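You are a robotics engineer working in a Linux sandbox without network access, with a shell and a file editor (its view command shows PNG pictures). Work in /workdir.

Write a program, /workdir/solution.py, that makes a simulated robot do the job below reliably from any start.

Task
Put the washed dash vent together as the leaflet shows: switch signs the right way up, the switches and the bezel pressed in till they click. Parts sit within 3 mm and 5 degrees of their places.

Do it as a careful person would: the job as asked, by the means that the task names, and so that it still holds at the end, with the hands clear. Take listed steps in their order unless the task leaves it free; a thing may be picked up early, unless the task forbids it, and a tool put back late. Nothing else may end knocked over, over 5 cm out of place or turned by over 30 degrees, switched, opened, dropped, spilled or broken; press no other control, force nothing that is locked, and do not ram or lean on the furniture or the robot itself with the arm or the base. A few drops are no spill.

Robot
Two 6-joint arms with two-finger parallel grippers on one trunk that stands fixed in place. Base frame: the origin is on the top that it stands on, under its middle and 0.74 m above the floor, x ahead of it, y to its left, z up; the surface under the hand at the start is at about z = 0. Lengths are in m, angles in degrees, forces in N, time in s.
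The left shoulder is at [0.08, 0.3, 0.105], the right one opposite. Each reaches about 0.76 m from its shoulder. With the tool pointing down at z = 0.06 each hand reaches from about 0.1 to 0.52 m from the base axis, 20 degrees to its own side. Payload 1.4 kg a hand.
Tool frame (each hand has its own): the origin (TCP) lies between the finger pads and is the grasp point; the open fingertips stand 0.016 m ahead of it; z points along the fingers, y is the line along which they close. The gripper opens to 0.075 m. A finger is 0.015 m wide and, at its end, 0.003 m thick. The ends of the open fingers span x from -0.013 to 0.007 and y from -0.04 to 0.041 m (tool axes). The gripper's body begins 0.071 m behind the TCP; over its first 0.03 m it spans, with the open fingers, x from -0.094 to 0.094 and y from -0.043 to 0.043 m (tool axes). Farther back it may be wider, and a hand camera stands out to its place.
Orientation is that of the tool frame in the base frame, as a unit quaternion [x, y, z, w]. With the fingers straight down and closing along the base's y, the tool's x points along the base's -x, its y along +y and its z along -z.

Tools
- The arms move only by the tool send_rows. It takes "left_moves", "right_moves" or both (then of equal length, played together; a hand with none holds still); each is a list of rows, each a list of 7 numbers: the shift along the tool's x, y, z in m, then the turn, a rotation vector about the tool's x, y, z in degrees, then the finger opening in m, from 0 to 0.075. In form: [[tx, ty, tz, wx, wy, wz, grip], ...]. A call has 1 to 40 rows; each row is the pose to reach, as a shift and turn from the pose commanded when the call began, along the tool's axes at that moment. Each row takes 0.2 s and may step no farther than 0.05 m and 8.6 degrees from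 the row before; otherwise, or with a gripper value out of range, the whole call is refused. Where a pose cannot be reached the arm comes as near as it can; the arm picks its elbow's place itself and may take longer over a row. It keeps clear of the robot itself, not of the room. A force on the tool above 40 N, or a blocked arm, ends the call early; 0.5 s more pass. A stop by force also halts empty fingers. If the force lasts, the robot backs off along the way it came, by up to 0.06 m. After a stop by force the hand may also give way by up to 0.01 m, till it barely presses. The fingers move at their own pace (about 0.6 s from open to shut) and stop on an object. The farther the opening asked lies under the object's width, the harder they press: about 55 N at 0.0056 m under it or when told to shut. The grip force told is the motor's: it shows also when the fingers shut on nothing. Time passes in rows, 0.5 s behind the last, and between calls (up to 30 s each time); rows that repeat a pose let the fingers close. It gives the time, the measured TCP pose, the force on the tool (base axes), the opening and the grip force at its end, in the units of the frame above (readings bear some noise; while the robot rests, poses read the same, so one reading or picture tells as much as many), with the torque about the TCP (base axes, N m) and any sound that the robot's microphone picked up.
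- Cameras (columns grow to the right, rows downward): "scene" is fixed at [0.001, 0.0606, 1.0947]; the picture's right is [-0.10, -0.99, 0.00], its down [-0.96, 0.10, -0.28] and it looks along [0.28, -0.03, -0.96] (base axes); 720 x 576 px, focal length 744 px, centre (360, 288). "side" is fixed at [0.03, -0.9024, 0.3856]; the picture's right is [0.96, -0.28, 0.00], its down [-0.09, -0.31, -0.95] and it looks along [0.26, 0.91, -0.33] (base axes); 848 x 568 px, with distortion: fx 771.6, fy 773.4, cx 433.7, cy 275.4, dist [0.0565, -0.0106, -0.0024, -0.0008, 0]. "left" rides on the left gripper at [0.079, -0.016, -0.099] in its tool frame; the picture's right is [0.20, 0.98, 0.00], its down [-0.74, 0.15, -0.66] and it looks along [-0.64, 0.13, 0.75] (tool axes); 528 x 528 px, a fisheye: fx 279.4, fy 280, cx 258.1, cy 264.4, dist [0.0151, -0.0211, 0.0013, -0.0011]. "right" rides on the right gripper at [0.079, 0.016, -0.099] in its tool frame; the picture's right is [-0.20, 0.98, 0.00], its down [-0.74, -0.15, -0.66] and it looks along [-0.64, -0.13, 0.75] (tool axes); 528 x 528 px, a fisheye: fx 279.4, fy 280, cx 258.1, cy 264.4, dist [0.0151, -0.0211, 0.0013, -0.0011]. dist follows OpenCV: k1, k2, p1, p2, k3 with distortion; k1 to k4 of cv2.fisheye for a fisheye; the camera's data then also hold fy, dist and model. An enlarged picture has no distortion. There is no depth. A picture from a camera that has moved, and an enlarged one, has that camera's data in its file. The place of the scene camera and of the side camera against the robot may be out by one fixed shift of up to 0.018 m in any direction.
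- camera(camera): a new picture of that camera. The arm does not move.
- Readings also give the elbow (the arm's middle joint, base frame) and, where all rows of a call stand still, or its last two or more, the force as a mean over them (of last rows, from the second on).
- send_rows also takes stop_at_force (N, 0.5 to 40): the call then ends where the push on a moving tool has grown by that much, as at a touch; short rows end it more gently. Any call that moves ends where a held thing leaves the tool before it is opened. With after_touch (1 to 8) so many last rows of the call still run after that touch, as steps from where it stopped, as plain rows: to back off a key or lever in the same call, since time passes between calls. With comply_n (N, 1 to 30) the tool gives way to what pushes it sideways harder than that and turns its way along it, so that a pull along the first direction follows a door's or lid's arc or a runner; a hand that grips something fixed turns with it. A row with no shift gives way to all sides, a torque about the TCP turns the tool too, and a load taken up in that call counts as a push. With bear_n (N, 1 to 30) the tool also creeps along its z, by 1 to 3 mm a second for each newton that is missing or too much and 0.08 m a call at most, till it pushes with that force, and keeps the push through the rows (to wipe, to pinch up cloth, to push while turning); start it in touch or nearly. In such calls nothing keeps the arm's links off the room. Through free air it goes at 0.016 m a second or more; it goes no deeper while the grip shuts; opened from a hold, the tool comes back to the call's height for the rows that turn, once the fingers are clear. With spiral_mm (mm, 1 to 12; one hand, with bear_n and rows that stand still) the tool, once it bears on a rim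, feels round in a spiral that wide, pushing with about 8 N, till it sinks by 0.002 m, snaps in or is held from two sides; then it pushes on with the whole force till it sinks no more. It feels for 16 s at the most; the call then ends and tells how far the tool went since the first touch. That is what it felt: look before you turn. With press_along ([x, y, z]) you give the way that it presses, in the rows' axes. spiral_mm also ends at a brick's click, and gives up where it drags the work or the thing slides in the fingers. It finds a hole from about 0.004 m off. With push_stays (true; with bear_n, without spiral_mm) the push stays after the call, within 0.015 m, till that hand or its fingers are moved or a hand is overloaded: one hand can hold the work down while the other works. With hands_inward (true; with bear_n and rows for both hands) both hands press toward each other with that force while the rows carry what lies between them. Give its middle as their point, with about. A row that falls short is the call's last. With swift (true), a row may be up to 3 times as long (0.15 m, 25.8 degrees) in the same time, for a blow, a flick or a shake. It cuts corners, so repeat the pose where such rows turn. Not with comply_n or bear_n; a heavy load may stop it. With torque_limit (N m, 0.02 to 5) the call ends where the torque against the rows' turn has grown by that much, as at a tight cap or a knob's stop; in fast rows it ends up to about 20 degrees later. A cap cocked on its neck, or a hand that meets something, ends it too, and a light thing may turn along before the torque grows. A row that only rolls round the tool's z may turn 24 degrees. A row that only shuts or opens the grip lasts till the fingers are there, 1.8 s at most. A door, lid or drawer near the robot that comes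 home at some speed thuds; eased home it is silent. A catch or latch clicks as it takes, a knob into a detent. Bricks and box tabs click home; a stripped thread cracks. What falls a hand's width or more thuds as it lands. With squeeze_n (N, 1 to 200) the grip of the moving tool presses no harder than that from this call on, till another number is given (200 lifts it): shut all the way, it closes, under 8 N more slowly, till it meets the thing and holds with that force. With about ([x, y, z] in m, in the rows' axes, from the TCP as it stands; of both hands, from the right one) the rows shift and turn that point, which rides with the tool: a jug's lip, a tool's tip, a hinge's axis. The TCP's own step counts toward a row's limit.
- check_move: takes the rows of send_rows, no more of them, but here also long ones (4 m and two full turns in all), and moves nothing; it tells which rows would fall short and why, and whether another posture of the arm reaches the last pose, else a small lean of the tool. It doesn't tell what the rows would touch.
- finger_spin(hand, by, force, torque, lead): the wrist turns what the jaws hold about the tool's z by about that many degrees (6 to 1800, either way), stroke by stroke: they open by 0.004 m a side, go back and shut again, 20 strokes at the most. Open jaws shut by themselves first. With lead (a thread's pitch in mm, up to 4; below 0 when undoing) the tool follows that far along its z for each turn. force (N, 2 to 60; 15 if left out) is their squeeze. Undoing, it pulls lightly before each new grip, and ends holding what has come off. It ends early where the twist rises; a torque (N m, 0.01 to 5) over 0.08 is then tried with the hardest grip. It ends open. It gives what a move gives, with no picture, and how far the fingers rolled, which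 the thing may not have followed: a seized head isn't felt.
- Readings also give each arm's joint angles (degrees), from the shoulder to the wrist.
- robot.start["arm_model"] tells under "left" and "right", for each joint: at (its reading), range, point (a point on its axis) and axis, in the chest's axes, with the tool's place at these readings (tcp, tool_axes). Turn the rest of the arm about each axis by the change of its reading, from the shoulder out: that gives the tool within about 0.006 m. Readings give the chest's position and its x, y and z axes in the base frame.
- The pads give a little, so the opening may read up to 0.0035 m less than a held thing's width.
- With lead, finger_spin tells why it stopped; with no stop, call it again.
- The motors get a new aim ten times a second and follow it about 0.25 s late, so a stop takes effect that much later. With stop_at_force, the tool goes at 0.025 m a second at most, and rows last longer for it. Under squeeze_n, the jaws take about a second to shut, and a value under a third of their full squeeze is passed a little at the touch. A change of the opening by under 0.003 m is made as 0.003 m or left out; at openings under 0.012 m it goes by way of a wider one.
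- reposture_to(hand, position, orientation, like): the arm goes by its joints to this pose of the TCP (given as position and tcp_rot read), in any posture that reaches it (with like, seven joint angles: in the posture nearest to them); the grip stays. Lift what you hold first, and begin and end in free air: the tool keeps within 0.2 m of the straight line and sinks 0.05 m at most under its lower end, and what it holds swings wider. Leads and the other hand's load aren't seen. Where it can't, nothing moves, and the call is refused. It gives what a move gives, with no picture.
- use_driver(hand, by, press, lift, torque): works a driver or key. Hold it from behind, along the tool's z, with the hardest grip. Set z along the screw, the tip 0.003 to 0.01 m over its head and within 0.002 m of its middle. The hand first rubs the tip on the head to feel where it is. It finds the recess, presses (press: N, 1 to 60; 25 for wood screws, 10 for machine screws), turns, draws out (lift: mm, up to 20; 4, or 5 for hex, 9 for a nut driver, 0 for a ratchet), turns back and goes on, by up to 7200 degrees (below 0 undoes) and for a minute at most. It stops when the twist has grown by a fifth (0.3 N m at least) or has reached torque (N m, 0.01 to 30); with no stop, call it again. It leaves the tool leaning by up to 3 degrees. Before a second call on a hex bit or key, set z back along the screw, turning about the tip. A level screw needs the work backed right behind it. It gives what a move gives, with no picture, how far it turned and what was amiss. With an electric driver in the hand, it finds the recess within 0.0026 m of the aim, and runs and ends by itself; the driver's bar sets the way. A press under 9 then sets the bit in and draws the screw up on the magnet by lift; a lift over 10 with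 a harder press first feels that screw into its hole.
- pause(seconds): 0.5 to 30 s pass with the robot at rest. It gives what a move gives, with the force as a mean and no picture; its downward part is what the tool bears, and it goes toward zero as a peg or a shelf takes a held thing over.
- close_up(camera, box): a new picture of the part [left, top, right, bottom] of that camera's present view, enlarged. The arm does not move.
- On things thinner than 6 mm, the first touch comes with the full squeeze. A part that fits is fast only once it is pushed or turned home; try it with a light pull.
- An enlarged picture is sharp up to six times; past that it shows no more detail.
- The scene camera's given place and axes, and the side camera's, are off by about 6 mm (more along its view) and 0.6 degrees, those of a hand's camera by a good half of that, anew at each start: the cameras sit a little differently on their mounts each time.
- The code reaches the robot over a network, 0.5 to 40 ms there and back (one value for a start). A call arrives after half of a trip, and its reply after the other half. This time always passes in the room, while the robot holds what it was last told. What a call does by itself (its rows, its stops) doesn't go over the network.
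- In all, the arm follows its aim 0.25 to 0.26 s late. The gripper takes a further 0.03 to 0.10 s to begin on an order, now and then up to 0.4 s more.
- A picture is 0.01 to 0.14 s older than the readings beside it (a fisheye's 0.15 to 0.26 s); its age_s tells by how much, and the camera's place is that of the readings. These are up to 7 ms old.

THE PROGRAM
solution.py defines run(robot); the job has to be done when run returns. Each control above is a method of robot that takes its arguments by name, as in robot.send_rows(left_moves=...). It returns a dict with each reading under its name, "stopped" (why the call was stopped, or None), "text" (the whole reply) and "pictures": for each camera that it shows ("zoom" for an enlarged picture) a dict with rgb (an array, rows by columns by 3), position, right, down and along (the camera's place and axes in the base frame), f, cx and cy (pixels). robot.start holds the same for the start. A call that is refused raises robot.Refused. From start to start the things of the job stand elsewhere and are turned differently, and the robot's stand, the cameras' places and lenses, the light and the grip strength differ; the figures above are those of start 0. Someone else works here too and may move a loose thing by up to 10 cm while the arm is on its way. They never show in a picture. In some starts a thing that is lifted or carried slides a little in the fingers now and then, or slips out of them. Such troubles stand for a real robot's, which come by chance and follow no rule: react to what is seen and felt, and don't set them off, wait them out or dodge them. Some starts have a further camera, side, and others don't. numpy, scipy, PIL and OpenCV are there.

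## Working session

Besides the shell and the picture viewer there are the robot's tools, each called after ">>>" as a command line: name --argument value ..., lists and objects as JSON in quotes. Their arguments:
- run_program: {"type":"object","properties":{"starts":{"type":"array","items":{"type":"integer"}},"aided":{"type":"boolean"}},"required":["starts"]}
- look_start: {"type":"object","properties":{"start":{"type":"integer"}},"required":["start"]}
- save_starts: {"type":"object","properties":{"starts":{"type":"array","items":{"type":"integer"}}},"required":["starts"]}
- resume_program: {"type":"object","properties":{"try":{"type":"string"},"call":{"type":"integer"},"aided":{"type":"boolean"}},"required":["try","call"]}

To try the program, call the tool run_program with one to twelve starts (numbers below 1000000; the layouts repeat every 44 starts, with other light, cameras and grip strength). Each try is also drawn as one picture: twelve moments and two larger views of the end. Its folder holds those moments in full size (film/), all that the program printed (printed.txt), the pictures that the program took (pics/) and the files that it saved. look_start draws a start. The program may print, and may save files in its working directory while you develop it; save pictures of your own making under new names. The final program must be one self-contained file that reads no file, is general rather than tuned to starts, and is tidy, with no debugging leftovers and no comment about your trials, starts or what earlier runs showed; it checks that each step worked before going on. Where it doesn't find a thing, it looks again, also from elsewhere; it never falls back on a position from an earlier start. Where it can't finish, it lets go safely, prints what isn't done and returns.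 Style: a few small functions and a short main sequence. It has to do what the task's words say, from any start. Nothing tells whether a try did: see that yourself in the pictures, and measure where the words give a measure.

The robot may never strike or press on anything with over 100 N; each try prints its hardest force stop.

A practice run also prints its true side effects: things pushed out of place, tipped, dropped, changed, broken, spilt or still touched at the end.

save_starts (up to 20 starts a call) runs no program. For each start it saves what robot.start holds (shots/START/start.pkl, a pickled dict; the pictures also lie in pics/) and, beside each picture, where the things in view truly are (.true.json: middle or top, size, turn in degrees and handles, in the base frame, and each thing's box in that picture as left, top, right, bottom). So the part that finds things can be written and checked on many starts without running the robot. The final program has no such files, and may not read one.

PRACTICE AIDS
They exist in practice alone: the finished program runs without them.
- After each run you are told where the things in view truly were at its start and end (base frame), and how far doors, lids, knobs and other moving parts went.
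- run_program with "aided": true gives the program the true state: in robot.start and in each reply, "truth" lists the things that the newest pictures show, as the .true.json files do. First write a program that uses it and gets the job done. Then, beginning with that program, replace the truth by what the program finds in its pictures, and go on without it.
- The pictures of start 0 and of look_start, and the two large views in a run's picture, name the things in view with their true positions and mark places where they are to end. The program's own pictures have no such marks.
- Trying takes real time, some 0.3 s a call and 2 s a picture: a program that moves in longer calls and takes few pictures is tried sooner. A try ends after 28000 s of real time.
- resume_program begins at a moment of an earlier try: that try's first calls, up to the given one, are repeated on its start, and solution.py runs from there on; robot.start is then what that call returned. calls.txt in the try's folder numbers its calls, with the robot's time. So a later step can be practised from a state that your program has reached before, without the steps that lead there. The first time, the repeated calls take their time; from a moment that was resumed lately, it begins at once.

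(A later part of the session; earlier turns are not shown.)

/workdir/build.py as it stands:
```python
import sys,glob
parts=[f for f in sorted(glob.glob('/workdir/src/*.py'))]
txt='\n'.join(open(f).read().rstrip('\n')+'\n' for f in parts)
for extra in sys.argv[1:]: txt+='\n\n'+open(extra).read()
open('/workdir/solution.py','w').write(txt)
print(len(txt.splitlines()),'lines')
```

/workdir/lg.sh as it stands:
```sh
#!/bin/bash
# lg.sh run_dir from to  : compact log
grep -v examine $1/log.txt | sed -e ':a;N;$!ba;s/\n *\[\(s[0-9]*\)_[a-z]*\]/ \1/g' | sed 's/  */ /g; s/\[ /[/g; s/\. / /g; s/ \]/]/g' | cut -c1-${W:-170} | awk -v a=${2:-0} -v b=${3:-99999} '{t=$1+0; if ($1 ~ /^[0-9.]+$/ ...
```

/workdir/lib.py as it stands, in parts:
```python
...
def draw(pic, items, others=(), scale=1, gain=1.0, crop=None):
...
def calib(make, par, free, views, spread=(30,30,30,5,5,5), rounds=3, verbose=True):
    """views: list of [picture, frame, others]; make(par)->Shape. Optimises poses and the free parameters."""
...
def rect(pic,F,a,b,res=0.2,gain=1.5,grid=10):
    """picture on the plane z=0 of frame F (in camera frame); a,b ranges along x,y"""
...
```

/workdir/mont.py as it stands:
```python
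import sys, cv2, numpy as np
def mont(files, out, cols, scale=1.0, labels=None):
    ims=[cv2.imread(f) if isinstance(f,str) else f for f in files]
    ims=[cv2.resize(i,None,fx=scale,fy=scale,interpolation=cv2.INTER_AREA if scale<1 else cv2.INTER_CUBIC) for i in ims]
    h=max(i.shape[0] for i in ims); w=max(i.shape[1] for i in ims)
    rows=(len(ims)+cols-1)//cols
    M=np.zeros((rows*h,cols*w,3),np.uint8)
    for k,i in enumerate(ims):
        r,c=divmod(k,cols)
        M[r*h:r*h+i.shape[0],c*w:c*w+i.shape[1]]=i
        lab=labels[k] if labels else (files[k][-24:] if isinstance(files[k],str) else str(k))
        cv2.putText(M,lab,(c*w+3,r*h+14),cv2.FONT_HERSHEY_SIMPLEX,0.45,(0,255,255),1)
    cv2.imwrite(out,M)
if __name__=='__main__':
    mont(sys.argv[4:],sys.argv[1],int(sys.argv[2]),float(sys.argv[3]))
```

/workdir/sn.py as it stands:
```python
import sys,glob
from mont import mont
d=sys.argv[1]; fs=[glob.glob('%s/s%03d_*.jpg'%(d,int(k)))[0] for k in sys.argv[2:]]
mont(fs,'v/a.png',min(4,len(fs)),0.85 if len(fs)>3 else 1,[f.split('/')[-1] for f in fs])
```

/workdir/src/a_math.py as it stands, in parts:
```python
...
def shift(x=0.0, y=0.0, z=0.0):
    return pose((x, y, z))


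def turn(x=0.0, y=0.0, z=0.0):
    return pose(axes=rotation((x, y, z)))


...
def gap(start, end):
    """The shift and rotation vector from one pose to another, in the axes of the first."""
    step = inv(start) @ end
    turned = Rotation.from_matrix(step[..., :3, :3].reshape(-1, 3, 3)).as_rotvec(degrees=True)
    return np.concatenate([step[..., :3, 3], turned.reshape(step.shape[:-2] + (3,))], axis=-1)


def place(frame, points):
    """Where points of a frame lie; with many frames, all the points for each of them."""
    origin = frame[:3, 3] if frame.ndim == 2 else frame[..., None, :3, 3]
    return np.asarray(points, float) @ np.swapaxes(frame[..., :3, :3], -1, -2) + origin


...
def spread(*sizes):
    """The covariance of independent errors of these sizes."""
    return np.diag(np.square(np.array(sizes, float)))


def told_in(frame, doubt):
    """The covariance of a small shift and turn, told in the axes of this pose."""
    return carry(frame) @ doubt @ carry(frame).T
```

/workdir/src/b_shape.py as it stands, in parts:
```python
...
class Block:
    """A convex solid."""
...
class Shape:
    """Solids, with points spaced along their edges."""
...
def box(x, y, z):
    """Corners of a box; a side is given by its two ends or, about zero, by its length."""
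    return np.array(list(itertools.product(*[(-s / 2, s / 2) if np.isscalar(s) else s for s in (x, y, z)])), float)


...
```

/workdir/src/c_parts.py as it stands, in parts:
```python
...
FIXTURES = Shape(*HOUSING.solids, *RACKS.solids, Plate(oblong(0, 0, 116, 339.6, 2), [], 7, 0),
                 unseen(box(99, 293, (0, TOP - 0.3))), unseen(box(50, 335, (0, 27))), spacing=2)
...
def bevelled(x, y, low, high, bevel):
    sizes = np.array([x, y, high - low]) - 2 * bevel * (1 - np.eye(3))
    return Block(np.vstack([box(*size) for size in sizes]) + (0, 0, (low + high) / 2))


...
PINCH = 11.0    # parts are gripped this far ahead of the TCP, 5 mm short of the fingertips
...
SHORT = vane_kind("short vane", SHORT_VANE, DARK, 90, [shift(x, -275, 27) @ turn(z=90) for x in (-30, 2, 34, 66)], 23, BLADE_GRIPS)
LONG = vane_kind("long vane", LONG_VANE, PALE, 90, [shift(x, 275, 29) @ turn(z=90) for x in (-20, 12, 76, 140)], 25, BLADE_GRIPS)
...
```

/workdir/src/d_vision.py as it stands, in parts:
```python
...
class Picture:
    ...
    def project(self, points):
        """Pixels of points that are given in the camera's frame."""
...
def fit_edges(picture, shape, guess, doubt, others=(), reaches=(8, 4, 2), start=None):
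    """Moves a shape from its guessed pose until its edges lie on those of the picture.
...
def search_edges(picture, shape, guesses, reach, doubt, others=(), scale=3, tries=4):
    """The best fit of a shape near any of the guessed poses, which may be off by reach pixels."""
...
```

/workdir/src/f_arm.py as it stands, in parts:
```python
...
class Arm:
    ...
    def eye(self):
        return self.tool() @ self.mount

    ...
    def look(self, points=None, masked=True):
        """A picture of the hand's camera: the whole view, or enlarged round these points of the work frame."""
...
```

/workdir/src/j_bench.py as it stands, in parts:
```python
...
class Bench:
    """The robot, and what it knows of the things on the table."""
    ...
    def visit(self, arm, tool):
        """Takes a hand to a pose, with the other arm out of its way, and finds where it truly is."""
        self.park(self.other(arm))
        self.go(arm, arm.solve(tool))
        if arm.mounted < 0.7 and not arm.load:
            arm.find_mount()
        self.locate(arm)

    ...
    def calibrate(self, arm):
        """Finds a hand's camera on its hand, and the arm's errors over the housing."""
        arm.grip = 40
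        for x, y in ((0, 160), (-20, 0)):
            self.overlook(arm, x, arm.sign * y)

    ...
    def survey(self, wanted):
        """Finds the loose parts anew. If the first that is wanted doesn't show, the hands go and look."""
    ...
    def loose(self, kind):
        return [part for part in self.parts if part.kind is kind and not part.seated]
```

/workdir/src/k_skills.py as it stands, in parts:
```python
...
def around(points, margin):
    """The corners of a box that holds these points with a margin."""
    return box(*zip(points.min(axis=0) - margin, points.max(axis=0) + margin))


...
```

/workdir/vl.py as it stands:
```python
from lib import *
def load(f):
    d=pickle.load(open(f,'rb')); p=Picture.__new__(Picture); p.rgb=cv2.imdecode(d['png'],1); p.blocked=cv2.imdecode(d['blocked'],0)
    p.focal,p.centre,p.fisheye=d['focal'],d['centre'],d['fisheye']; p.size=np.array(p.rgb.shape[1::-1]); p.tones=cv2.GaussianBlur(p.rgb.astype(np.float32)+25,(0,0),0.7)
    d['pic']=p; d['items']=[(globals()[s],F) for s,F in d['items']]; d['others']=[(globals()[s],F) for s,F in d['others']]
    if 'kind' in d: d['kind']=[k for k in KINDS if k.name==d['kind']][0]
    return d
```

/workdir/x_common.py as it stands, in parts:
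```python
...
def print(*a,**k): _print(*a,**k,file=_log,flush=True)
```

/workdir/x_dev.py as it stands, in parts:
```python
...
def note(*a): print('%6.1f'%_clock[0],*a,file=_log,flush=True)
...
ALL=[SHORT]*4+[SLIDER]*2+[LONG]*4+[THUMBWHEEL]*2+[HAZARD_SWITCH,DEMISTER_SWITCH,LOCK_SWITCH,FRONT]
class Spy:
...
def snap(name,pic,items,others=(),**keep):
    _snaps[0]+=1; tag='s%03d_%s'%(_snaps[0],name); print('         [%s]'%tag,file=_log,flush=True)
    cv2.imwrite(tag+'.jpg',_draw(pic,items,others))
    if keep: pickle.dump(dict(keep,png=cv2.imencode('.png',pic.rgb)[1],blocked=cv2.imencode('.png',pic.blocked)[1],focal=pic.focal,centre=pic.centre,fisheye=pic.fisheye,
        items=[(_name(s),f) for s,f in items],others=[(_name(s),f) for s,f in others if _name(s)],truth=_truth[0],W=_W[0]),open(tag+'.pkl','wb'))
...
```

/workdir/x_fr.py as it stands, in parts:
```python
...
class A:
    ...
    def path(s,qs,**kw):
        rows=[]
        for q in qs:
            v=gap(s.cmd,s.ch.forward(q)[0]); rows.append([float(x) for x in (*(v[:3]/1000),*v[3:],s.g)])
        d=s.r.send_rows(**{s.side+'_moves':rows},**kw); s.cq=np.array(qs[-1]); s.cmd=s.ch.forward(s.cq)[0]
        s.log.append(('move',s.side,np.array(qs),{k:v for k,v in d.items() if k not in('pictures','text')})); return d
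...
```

```bash
cd /workdir && cat > st1.py <<'EOF'
import sys,re
for d in sys.argv[1:]:
    L=[l for l in open(d+'/log.txt') if not l.strip().startswith('[')]
    out='';on=False
    for i,l in enumerate(L):
        if ' seat ' in l and 'vane' in l: print(out); out=d[-8:]+' '+re.sub(r'\s+',' ',l.split('seat')[1]).replace('. ',' ').replace('[ ','[')[:62]+' | '; on=True
        elif ' seat ' in l: on=False
        if on and ' aim ' in l:
            off=[float(x) for x in l.split('off [')[1].split(']')[0].split()]
            if off[2]<14:
                h=L[i-1]; err=h.split('err')[1].split('tilt')[0] if 'err' in h else ''
                hold=h.split('[')[1].split(']')[0].split()
                out+='\n      off %5.1f %5.1f %5.1f  rot %5.1f %5.1f %5.1f slid %s  true %s'%(*off,hold[4],re.sub(r'\s+',' ',h.split('TRUE')[1].strip()) if 'TRUE' in h else '')
        if on and ' done' in l: on=False
    print(out)
EOF
python3 st1.py runs/022_start1 runs/022_start2 runs/022_start14 runs/022_start6| cut -c1-130
```

```text
2_start1  short vane right [0 86 80.8] tool z [3.5 -0 -9.4]  | 
      off  -0.4  -0.1  -0.1  rot   0.7   0.5  -1.1 slid -0.2  true [ 0. 86. 70.] err [-1.2 0.9 -0.5] tilt 4/0 yaw 179
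2_start1  short vane right [0 48 80.8] tool z [3.4 0 -9.4]  | 
      off  -1.2   0.1  -1.3  rot  -0.5   0.8   0.0 slid 0.6  true [-3. 48. 68.] err [ 2. -0.2 -0. ] tilt 1/0 yaw 180
2_start1  short vane right [0 -48 80.8] tool z [2.1 0 -9.8]  | 
      off   0.3  -0.5  -1.5  rot   0.1   2.9   0.3 slid -0.6  true [ -1. -48. 68.] err [1.5 0.3 0.1] tilt 1/2 yaw 180
2_start1  short vane right [0 -86 80.8] tool z [2.2 -0 -9.8]  | 
      off  -0.3   1.1   0.4  rot   0.0  -3.2   0.1 slid -0.4  true [ -1. -85. 69.] err [1.4 0.1 1.2] tilt 2/3 yaw 180
2_start1  slider vane right [0 67 81.] tool z [-0.1 3.4 -9.4]  | 
      off  -0.5  -0.2   0.3  rot   0.0   0.3  -0.0 slid -0.9  true [ 0. 67. 72.] err [-0.2 -0.3 0.1] tilt 0/0 yaw 90
2_start1  slider vane right [0 -67 81.] tool z [-0.1 3.3 -9.4]  | 
      off   0.1   0.4   1.3  rot  -0.2  -0.3   0.1 slid -2.6  true [ 0. -66. 72.] err [-0.1 -1.1 1.5] tilt 1/0 yaw 90
2_start1  long vane left [23 67 81.] tool z [0 -2 -9.8]  | 
      off  -0.2  -0.6  -0.0  rot   0.1   0.2   0.2 slid -0.1  true [22. 68. 69.] err [ 0.6 -0.2 0. ] tilt 1/0 yaw -90
2_start1  long vane left [-23 67 81.] tool z [0 -1.9 -9.8]  | 
      off   0.9   1.9   3.1  rot   0.5  -0.5   0.3 slid -0.1  true [-21. 66. 72.] err [ 0.2 -0. -0.1] tilt 1/0 yaw -90
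2_start1  long vane left [23 -67 81.] tool z [0 -1.9 -9.8]  | 
      off   0.2  -0.3  -0.6  rot  -0.0   0.4   0.1 slid -0.6  true [ 22. -67. 68.] err [ 1.5 -0.3 0.1] tilt 1/0 yaw -90
2_start1  long vane left [-23 -67 81.] tool z [0 -1.6 -9.9]  | 
      off   0.2  -0.4   0.1  rot   0.2  -0.3  -0.1 slid -0.7  true [-23. -67. 68.] err [ 0. -0.3 0. ] tilt 1/0 yaw -90

2_start2  short vane right [0 86 80.8] tool z [1.8 -0.1 -9.8]  | 
      off  -0.4   0.9  -0.9  rot   0.0   0.2   0.1 slid -0.3  true [-1. 85. 68.] err [1.3 0.2 0.1] tilt 1/0 yaw 0
2_start2  short vane right [0 48 80.8] tool z [1.7 0.1 -9.9]  | 
      off   1.1   0.0  -1.1  rot   0.0   0.4   0.2 slid -0.9  true [-3. 48. 69.] err [ 2.4 -0. -0.7] tilt 1/0 yaw 0
2_start2  short vane right [0 -48 80.8] tool z [1.8 0 -9.8]  | 
      off  -0.7   0.0  -1.0  rot   0.1  -0.9  -0.1 slid 0.5  true [ -1. -48. 68.] err [1.9 0. 0.6] tilt 2/0 yaw -1
2_start2  short vane right [0 -86 80.8] tool z [1.7 0 -9.8]  | 
      off   0.3   0.0   0.4  rot  -0.4   2.2   0.1 slid -0.  true [ -1. -86. 70.] err [ 1. 0. -0.1] tilt 1/2 yaw 0
2_start2  slider vane right [0 67 81.] tool z [0 1.7 -9.9]  | 
      off   0.3   0.3   0.2  rot  -0.3   0.1  -0.0 slid -0.  true [ 0. 67. 71.] err [0.3 0.3 1.4] tilt 2/0 yaw 90
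2_start2  slider vane right [0 -67 81.] tool z [-0.1 1.7 -9.9]  | 
      off   0.6   0.6  -0.0  rot  -0.2  -0.1  -0.1 slid -1.6  true [ 0. -66. 71.] err [-0.8 0.5 1.2] tilt 1/0 yaw 90
2_start2  long vane left [23 67 81.] tool z [-0 -2 -9.8]  | 
      off  -1.2  -0.4   1.7  rot  -0.3   0.6   0.0 slid -0.4  true [23. 67. 71.] err [ 0.8 -0.8 -0.6] tilt 1/0 yaw -90
2_start2  long vane left [-23 67 81.] tool z [-0.2 -1.8 -9.8]  | 
      off   0.6  -1.1   1.6  rot  -0.3  -0.4  -0.2 slid -0.8  true [-24. 66. 70.] err [ 0.3 -0. 0.4] tilt 0/0 yaw -90
2_start2  long vane right [23 -67 81.] tool z [-0 3.4 -9.4]  | 
      off  -0.3   1.1  -0.2  rot  -0.0  -0.2  -0.1 slid 0.3  true [ 24. -66. 69.] err [ 0.3 -0.5 -0.4] tilt 0/0 yaw -90
2_start2  long vane right [-23 -67 81.] tool z [-0 3.4 -9.4]  | 
      off  -0.9  -0.5   1.5  rot   0.2   1.1  -0.1 slid -0.6  true [-24. -66. 70.] err [0.4 0.6 0. ] tilt 0/1 yaw -90

_start14  short vane right [0 86 80.8] tool z [2.1 0.1 -9.8]  | 
      off  -0.2   0.9   0.1  rot   0.3   0.4   0.0 slid 2.4  true [-1. 87. 70.] err [ 1.3 -0.3 -0.5] tilt 1/0 yaw 0
_start14  short vane right [0 48 80.8] tool z [2 0.1 -9.8]  | 
      off  -0.3  -0.7  -0.6  rot   0.0   0.8  -0.2 slid 0.7  true [-1. 47. 69.] err [ 0.6 0.5 -0. ] tilt 0/0 yaw 180
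_start14  short vane right [0 -48 80.8] tool z [1.9 0.1 -9.8]  | 
      off   0.4   0.7   0.5  rot   0.1  -0.4   0.2 slid 0.  true [ 0. -47. 70.] err [ 0.7 -0.5 -0.1] tilt 1/0 yaw 180
_start14  short vane right [0 -86 80.8] tool z [1.7 0 -9.9]  | 
      off  -0.4   0.0  -0.5  rot  -0.2  -0.3   0.1 slid -0.1  true [ -2. -87. 69.] err [ 1.2 0.8 -0.1] tilt 1/0 yaw 0
_start14  slider vane right [0 67 81.] tool z [-0.1 1.7 -9.9]  | 
      off   0.2   0.1   1.9  rot  -0.1   0.9  -0.4 slid -0.5  true [ 0. 68. 73.] err [-0.6 -0.4 1. ] tilt 0/0 yaw 90
_start14  slider vane right [0 -67 81.] tool z [-0.1 3.3 -9.4]  | 
      off  -0.7  -0.1  -0.2  rot  -0.3   1.2  -0.1 slid -0.6  true [ 0. -67. 71.] err [ 0.4 -0.9 1.1] tilt 1/1 yaw 90
_start14  long vane left [23 67 81.] tool z [-0 -1.9 -9.8]  | 
      off  -0.5   0.3   1.2  rot  -0.1  -0.2  -0.1 slid -0.6  true [22. 67. 71.] err [ 1.3 -0.1 -1.1] tilt 1/0 yaw -90
_start14  long vane left [-23 67 81.] tool z [-0.1 -1.8 -9.8]  | 
      off   0.5  -0.5   0.2  rot   0.3  -0.2   0.0 slid -0.2  true [-24. 67. 69.] err [ 1.1 -0.7 -0.1] tilt 1/0 yaw -90
_start14  long vane left [23 -67 81.] tool z [-0.1 -3.6 -9.3]  | 
      off  -1.1   0.5  -2.1  rot   0.1   0.6   0.3 slid -0.  true [ 23. -66. 67.] err [ 0.6 -0.9 -0.6] tilt 1/0 yaw -90
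_start14  long vane left [-23 -67 81.] tool z [-0.1 -3.4 -9.4]  | 
      off   0.4  -0.2   2.8  rot  -0.2  -0.7  -0.1 slid -0.1  true [-23. -67. 72.] err [ 1.1 -0.1 -0.3] tilt 0/0 yaw -90

2_start6  short vane right [0 86 80.8] tool z [1.8 0 -9.8]  | 
      off   0.4  -0.5   0.4  rot  -0.1   3.0   0.0 slid -1.2  true [ 0. 87. 70.] err [ 0.8 -0.6 0.2] tilt 1/3 yaw 0
2_start6  short vane right [0 48 80.8] tool z [1.7 0.1 -9.9]  | 
      off  -0.6   1.0   0.7  rot  -0.2   2.5  -0.1 slid -0.3  true [ 0. 47. 70.] err [0.7 0.3 0.2] tilt 1/2 yaw 0
2_start6  short vane right [0 -48 80.8] tool z [1.8 -0.3 -9.8]  | 
      off   0.3  -0.5   0.7  rot   0.2  -2.6  -0.0 slid -0.2  true [ 0. -49. 70.] err [0.9 0.7 0.1] tilt 1/2 yaw 0
2_start6  short vane right [0 -86 80.8] tool z [1.8 -0 -9.8]  | 
      off   0.0   0.1  -0.9  rot  -0.1  -2.1   0.0 slid -1.  true [ -1. -86. 68.] err [1.8 0.2 0.6] tilt 0/2 yaw 0
2_start6  slider vane left [0 67 81.] tool z [-0 -3.4 -9.4]  | 
      off  -0.8  -0.4   0.3  rot  -0.0   0.5  -0.1 slid 0.3  true [ 0. 66. 72.] err [0.2 0.1 0.3] tilt 1/0 yaw -90
```

```bash
cd /workdir && ./lg.sh runs/022_start1 92 130 | grep -v reach | cut -c1-170 | head -24; python3 sn.py runs/022_start1 13 14 20 22
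```

```text
 92.5 locate right 0.92 0.90 500 [-1.9 1 -0.4 0.1 -0.5 -0.1]
 92.5 depth house 0.97 41 36 55 24 27 24 13 30 45 16 18 20 14 -> [0.2 -0.1 -0.9 -1.6 -0.1 0] 195 TRUE [0 86 31.] err [-0.2 0.5 -0.6] tilt 0/1 yaw 180 s013
 92.5 done 0 real 94
 92.5 state 64
 92.5 pick short vane right [34 -275 27.] width 4.0 tool z [0 3.4 -9.4]
 96.2 locate right 0.89 0.84 500 [-0.7 0.7 -0.3 0.1 -0 -0.1]
 96.2 sight any 0.74 0.35
 96.2 sight short vane 0.68 0.60 162 [-0.3 0.7 0.4 -0.4 -0.6 -0] TRUE [34 -275 16.] err [-0.2 0.8 -0.1] tilt 0/0 yaw -90 s014
 99.1 sight short vane 0.68 0.66 171 [-0.4 1.3 0.3 -0.4 -0.2 0.3] TRUE [34 -275 16.] err [-0.5 2.1 0.1] tilt 0/1 yaw -90 s015
 101.5 closed 2.9 of 4.0
 104.0 hold 0.91 0.81 112 [-0.3 0.1 0.2 0.1 -0.3 -0.5] op 2.9 TRUE [35 -274 60.] err [-0.7 2.4 0.7] tilt 0/1 yaw -90 s016
 104.0 seat short vane right [0 48 80.8] tool z [3.4 0 -9.4]
 108.7 locate right 0.87 0.84 500 [-0.8 -0.8 -0.2 -0 -0.1 0]
 108.7 hold 0.80 0.78 112 [0.2 0.1 -0.1 -0.6 0.1 -0.3] op 2.9 TRUE [-4 47 107.] err [0.5 0.4 0.6] tilt 2/1 yaw 180 s017
 108.7 aim 0.93 500 learnt [0.1 -0.1 0.1 -0 -0 -0] off [-3.4 -1.1 38.2 1.8 0.4 0.2] s018
 114.1 hold 0.84 0.82 111 [0.2 0.1 -0.1 -0.4 0.1 -0.3] op 2.9 TRUE [-2 49 88.] err [1.5 -0.2 0.4] tilt 1/0 yaw 180 s019
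 114.1 aim 0.91 500 learnt [0.8 0.2 -0.3 -0 0.1 -0] off [-1.3 1.1 19 -0.2 0.2 0.2] s020
 115.9 hold 0.77 0.63 111 [-0.4 0.1 -0 -0.2 0.6 -0.3] op 2.9 TRUE [-3 48 68.] err [2 -0.2 -0] tilt 1/0 yaw 180 s021
 115.9 aim 0.90 500 learnt [0.3 0.1 -0.1 -0 -0 -0.1] off [-1.2 0.1 -1.3 -0.5 0.8 0] s022
 117.2 depth house 0.89 60 44 47 32 37 31 27 22 21 30 31 25 30 -> [-0 -0.1 -8.2 -1.1 0.3 0.2] 115 TRUE [-6 48 40.] err [5.9 -0.4 -16.9] tilt 26/1 yaw 180 s023
 122.5 depth house 0.89 47 45 43 41 38 28 31 27 21 16 31 37 31 -> [0 0 -7.5 -1 -0.1 0] 115 TRUE [-6 48 40.] err [6 -0.2 -16.2] tilt 26/1 yaw -180 s024
 125.1 depth house 0.89 43 41 39 35 35 38 46 39 38 38 40 35 34 -> [-0 0 15.6 1.6 0.2 0.1] 190 TRUE [-6 48 40.] err [5.9 0.3 6.9] tilt 26/1 yaw -180 s025
 128.1 locate right 0.89 0.88 500 [-0.1 -0.1 0.1 0 -0.1 -0]
 128.1 depth house 0.96 55 23 24 16 26 22 28 55 23 24 34 29 18 -> [0 -0.1 -9.1 3.9 -0 -0] 102 TRUE [-6 48 40.] err [6.1 0.7 -17.7] tilt 26/3 yaw -180 s026
```

View /workdir/v/a.png

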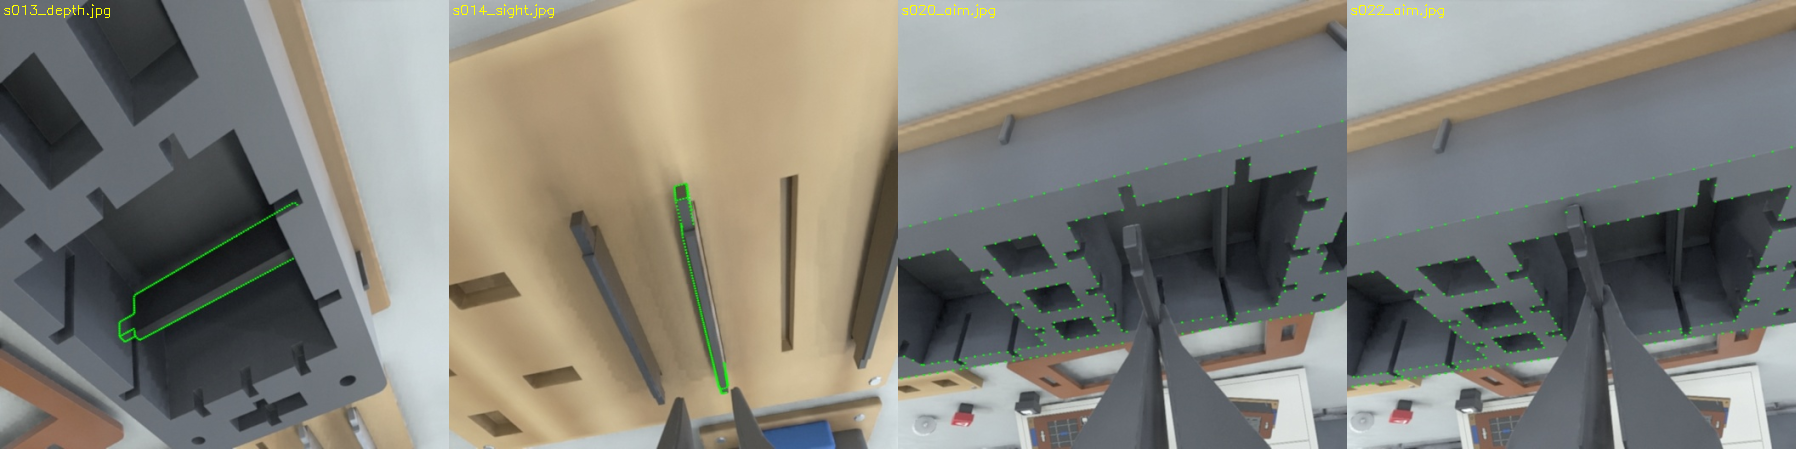

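```bash
cd /workdir && cat > t32.py <<'EOF'
from vl import *
ims=[]
for f in ['022_start1/s015_sight','022_start1/s016_hold','022_start1/s021_hold','022_start2/s016_hold']:
    d=load(glob.glob('runs/'+f[:-5].rsplit('_',1)[0]+'*.pkl')[0] if not os.path.exists('runs/'+f+'.pkl') else 'runs/'+f+'.pkl'); p=d['pic']; sh,F=d['items'][0]
    u=p.project(place(F,(41,0,-10))); c=(int(u[0]-45),int(u[1]-50),int(u[0]+45),int(u[1]+70))
    a=draw(p,[],scale=4,gain=2,crop=c); b=draw(p,d['items'],scale=4,gain=2,crop=c); ims.append(np.vstack([a,b]))
cv2.imwrite('v/a.png',np.hstack([cv2.resize(i,(360,960)) for i in ims]))
EOF
python3 t32.py
```

```text
(no output)
```

View /workdir/v/a.png

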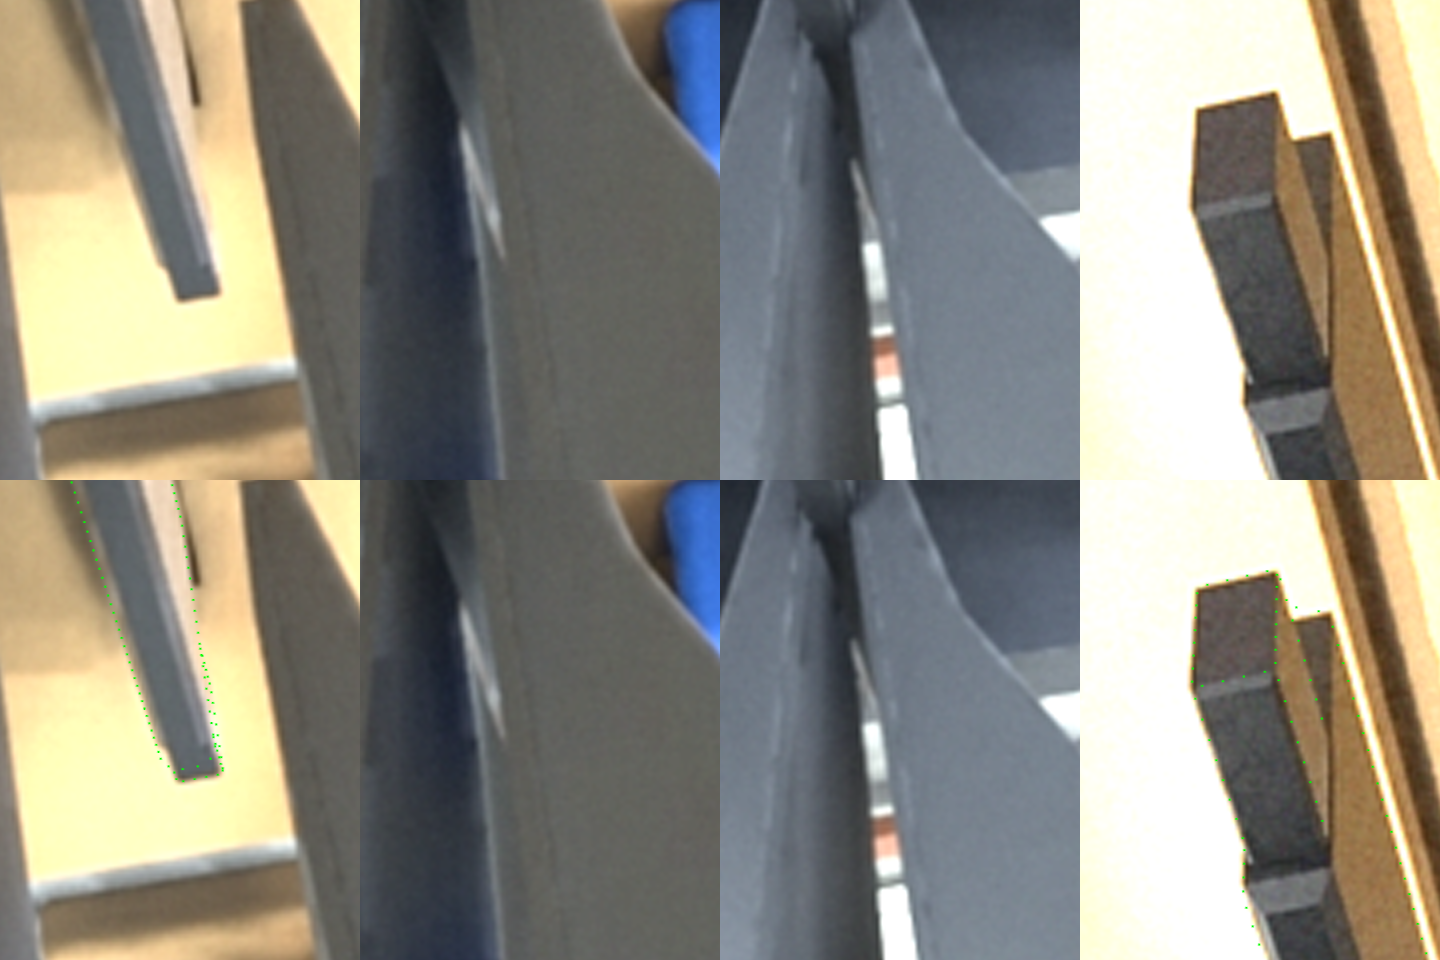

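```bash
cd /workdir && cat > t33.py <<'EOF'
from vl import *
def make(p): return Shape(bevelled(p['L'],p['T'],-p['H'],0,p['B']),Block(box(p['S'],p['t'],(-p['lo'],-p['hi']))))
for name,par in (('short vane',dict(L=75,T=4,H=23,B=.9,S=90,t=3.6,lo=12,hi=4)),('long vane',dict(L=83.6,T=4,H=25,B=.9,S=98,t=3.6,lo=12,hi=4))):
    views=[]
    for f in sorted(glob.glob('runs/022_start*/s*_sight.pkl')):
        d=load(f)
        if d['kind'].name!=name: continue
        F=d['items'][0][1]; views.append([d['pic'],F,d['others']])
        G=inv(d['back'])@F
        # neighbours in the rack
        for t in d['truth']:
            if t['name']==name and t['tilt']==0:
                c=np.array(t['centre'])*1000-d['W']
                if 20<abs(c[0]-G[0,3])<70 and abs(c[1]-G[1,3])<6:
                    g=d['back']@shift(c[0]-G[0,3])@G; ft=fit_edges(d['pic'],d['kind'].shape,g,spread(2,2,1,2,2,2),[(FIXTURES,d['back']),(d['kind'].shape,F)])
                    if ft.support>.6 and ft.count>150: views.append([d['pic'],ft.frame,[(FIXTURES,d['back']),(d['kind'].shape,F)]])
    print(name,len(views))
    calib(make,par,['L','lo','hi','H'],views[:50],spread=(3,3,3,3,3,3),rounds=5)
EOF
python3 t33.py 2>&1 | grep -v '^ 0\.\|^support'
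```

```text
short vane 51
L=75.03(0.09), lo=10.01(0.09), hi=2.41(0.05), H=24.78(4.45)
long vane 28
L=85.43(0.14), lo=11.14(0.13), hi=3.74(0.07), H=25.00(10.00)
```

```bash
cd /workdir && cat > t34.py <<'EOF'
from vl import *
def make(p): return Shape(bevelled(p['L'],p['T'],-p['H'],0,p['B']),Block(box(p['S'],p['t'],(-p['lo'],-p['hi']))))
D=[load(f) for f in sorted(glob.glob('runs/022_start*/s0[0-6]*_hold.pkl'))]; D=[d for d in D if d['kind'] is SHORT and abs((d['eye']@d['items'][0][1])[1,3])<100]
base=dict(L=75,T=4,H=23,B=.9,S=90,t=3.6,lo=12,hi=4)
for ch in ({},dict(L=73.6,lo=11,hi=3),dict(L=75,lo=10,hi=2.4),dict(L=73.6,lo=10.5,hi=2.5),dict(L=73.6,lo=11,hi=3,S=88),dict(L=73.6,lo=11,hi=3,S=89),dict(L=73.6,lo=10,hi=2,S=88)):
    sh=make({**base,**ch}); R=[]
    for d in D:
        it=inv(d['taken']); F=d['items'][0][1]
        ft=search_edges(d['pic'],sh,[inv(d['mount'])@it],12,told_in(shift(z=-PINCH)@it,spread(5,.5,1,1.5,1.5,1)),tries=3)
        G=d['eye']@ft.frame; mid=place(G,(0,0,-11.5)); c=min((np.array(t['centre'])*1000-d['W'] for t in d['truth'] if t['name']=='short vane'),key=lambda c:norm(c-mid))
        R.append([*(mid-c),ft.support,ft.least])
    R=np.array(R); print(ch,len(R),'median',np.median(R,0),'sd',R.std(0))
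EOF
python3 t34.py
```

```text
{} 48 median [ 1.31 -0.08  0.04  0.8   0.7 ] sd [0.74 0.46 0.51 0.05 0.11]
{'L': 73.6, 'lo': 11, 'hi': 3} 48 median [ 0.9  -0.12 -0.01  0.81  0.67] sd [0.67 0.46 0.49 0.05 0.1 ]
{'L': 75, 'lo': 10, 'hi': 2.4} 48 median [ 0.39 -0.16 -0.01  0.8   0.68] sd [0.71 0.46 0.49 0.05 0.11]
{'L': 73.6, 'lo': 10.5, 'hi': 2.5} 48 median [ 0.49 -0.15  0.02  0.8   0.62] sd [0.69 0.46 0.51 0.04 0.08]
{'L': 73.6, 'lo': 11, 'hi': 3, 'S': 88} 48 median [-0.12 -0.13 -0.1   0.8   0.65] sd [0.57 0.47 0.49 0.05 0.1 ]
{'L': 73.6, 'lo': 11, 'hi': 3, 'S': 89} 48 median [ 0.41 -0.11 -0.06  0.81  0.66] sd [0.62 0.46 0.49 0.05 0.09]
{'L': 73.6, 'lo': 10, 'hi': 2, 'S': 88} 48 median [-0.53 -0.16 -0.11  0.79  0.63] sd [0.78 0.47 0.48 0.04 0.08]
```

```bash
cd /workdir && cat > x_r4.py <<'EOF'
def run(robot):
    robot=Spy(robot); b=Bench(robot)
    for a in b.arms: b.calibrate(a)
    b.survey(ALL)
    for arm,kind in ((b.arms[1],SHORT),(b.arms[0],LONG)):
        part=min(b.loose(kind),key=lambda p:p.frame[0,3]); x,y=part.frame[:2,3]
        for tilt in (0,15):
            tool=shift(x+55,y,48+tilt)@turn(y=180-tilt)
            try: b.visit(arm,tool)
            except Setback as e: note(e); continue
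            pic=arm.look(around(place(part.frame,part.shape.corners),5)); back=inv(arm.eye())
            snap('broad',pic,[(part.shape,back@part.frame)],[(FIXTURES,back)],back=back,kind=kind.name)
EOF
python3 build.py x_dev.py x_r4.py
```

```text
1696 lines
```

>>> run_program --starts '[14]' --aided true

```text
start 14: the program ran to its end; ended at 68 s after 41 calls; force stops 0; side effects: none; picture: runs/025_start14/film.png
truly, at the start (base frame, m): short vane middle [0.24, -0.345, 0.016], turned -90.0 degrees; short vane middle [0.272, -0.345, 0.016], turned -90.0 degrees; short vane middle [0.304, -0.345, 0.016], turned -90.0 degrees; short vane middle [0.336, -0.345, 0.016], turned -90.0 degrees; long vane middle [0.25, 0.205, 0.017], turned -90.0 degrees; long vane middle [0.282, 0.205, 0.017], turned -90.0 degrees; long vane middle [0.346, 0.205, 0.017], turned -90.0 degrees; long vane middle [0.41, 0.205, 0.017], turned -90.0 degrees; slider vane middle [0.49, 0.221, 0.004], turned -83.0 degrees; slider vane middle [0.147, 0.141, 0.004], turned -67.0 degrees; vent thumbwheel middle [0.196, -0.156, 0.015], turned 138.0 degrees; vent thumbwheel middle [0.32, -0.462, 0.015], turned -41.0 degrees; hazard switch middle [0.435, -0.345, 0.016], turned -90.0 degrees; demister switch middle [0.547, -0.401, 0.014], turned -164.0 degrees; lock switch middle [0.489, -0.293, 0.011], turned -110.0 degrees; vent bezel middle [0.425, -0.052, 0.009], turned 94.0 degrees
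truly, at the end (base frame, m): short vane middle [0.24, -0.345, 0.016], turned -90.0 degrees; short vane middle [0.272, -0.345, 0.016], turned -90.0 degrees; short vane middle [0.304, -0.345, 0.016], turned -90.0 degrees; short vane middle [0.336, -0.345, 0.016], turned -90.0 degrees; long vane middle [0.25, 0.205, 0.017], turned -90.0 degrees; long vane middle [0.282, 0.205, 0.017], turned -90.0 degrees; long vane middle [0.346, 0.205, 0.017], turned -90.0 degrees; long vane middle [0.41, 0.205, 0.017], turned -90.0 degrees; slider vane middle [0.49, 0.221, 0.004], turned -83.0 degrees; slider vane middle [0.147, 0.141, 0.004], turned -67.0 degrees; vent thumbwheel middle [0.196, -0.156, 0.015], turned 138.0 degrees; vent thumbwheel middle [0.238, -0.508, 0.01], turned -90.0 degrees; hazard switch middle [0.435, -0.345, 0.016], turned -90.0 degrees; demister switch middle [0.547, -0.401, 0.014], turned -164.0 degrees; lock switch middle [0.489, -0.293, 0.011], turned -110.0 degrees; vent bezel middle [0.425, -0.052, 0.009], turned 94.0 degrees
```

```bash
cd /workdir && cat > t35.py <<'EOF'
from vl import *
ims=[]
def make(p): return Shape(bevelled(p['L'],p['T'],-p['H'],0,p['B']),Block(box(p['S'],p['t'],(-p['lo'],-p['hi']))))
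for f in sorted(glob.glob('runs/025_start14/*_broad.pkl')):
    d=load(f); p=d['pic']; sh,F=d['items'][0]
    ft=search_edges(p,sh,[F],20,spread(1,1,.3,1,1,1),d['others'])
    print(f,ft.support,gap(F,ft.frame))
    G=ft.frame; s=np.sign((inv(G))[1,3])
    ims.append(rect(p,G@shift(y=2*s)@turn(x=90),(-55,55),(-30,8),res=0.09,gain=1.7,grid=5)[::-1])
cv2.imwrite('v/a.png',np.vstack(ims))
EOF
python3 t35.py; tail -3 runs/025_start14/log.txt
```

```text
runs/025_start14/s001_broad.pkl 0.5647113834068789 [-0.66  0.47  0.05 -0.07 -0.19  0.79]
runs/025_start14/s002_broad.pkl 0.6867089922437247 [-0.29 -0.48 -0.02  0.18 -0.02 -0.06]
runs/025_start14/s003_broad.pkl 0.7947108947576245 [ 0.09  0.42 -0.1  -0.58  0.34 -0.06]
runs/025_start14/s004_broad.pkl 0.8290841621820227 [-0.05  0.05  0.02  0.23  0.04 -0.01]
         [s003_broad]
  68.2   locate left 0.85 0.83 487 [-1.  -0.2  0.6  0.1 -0.1 -0.1]
         [s004_broad]
```

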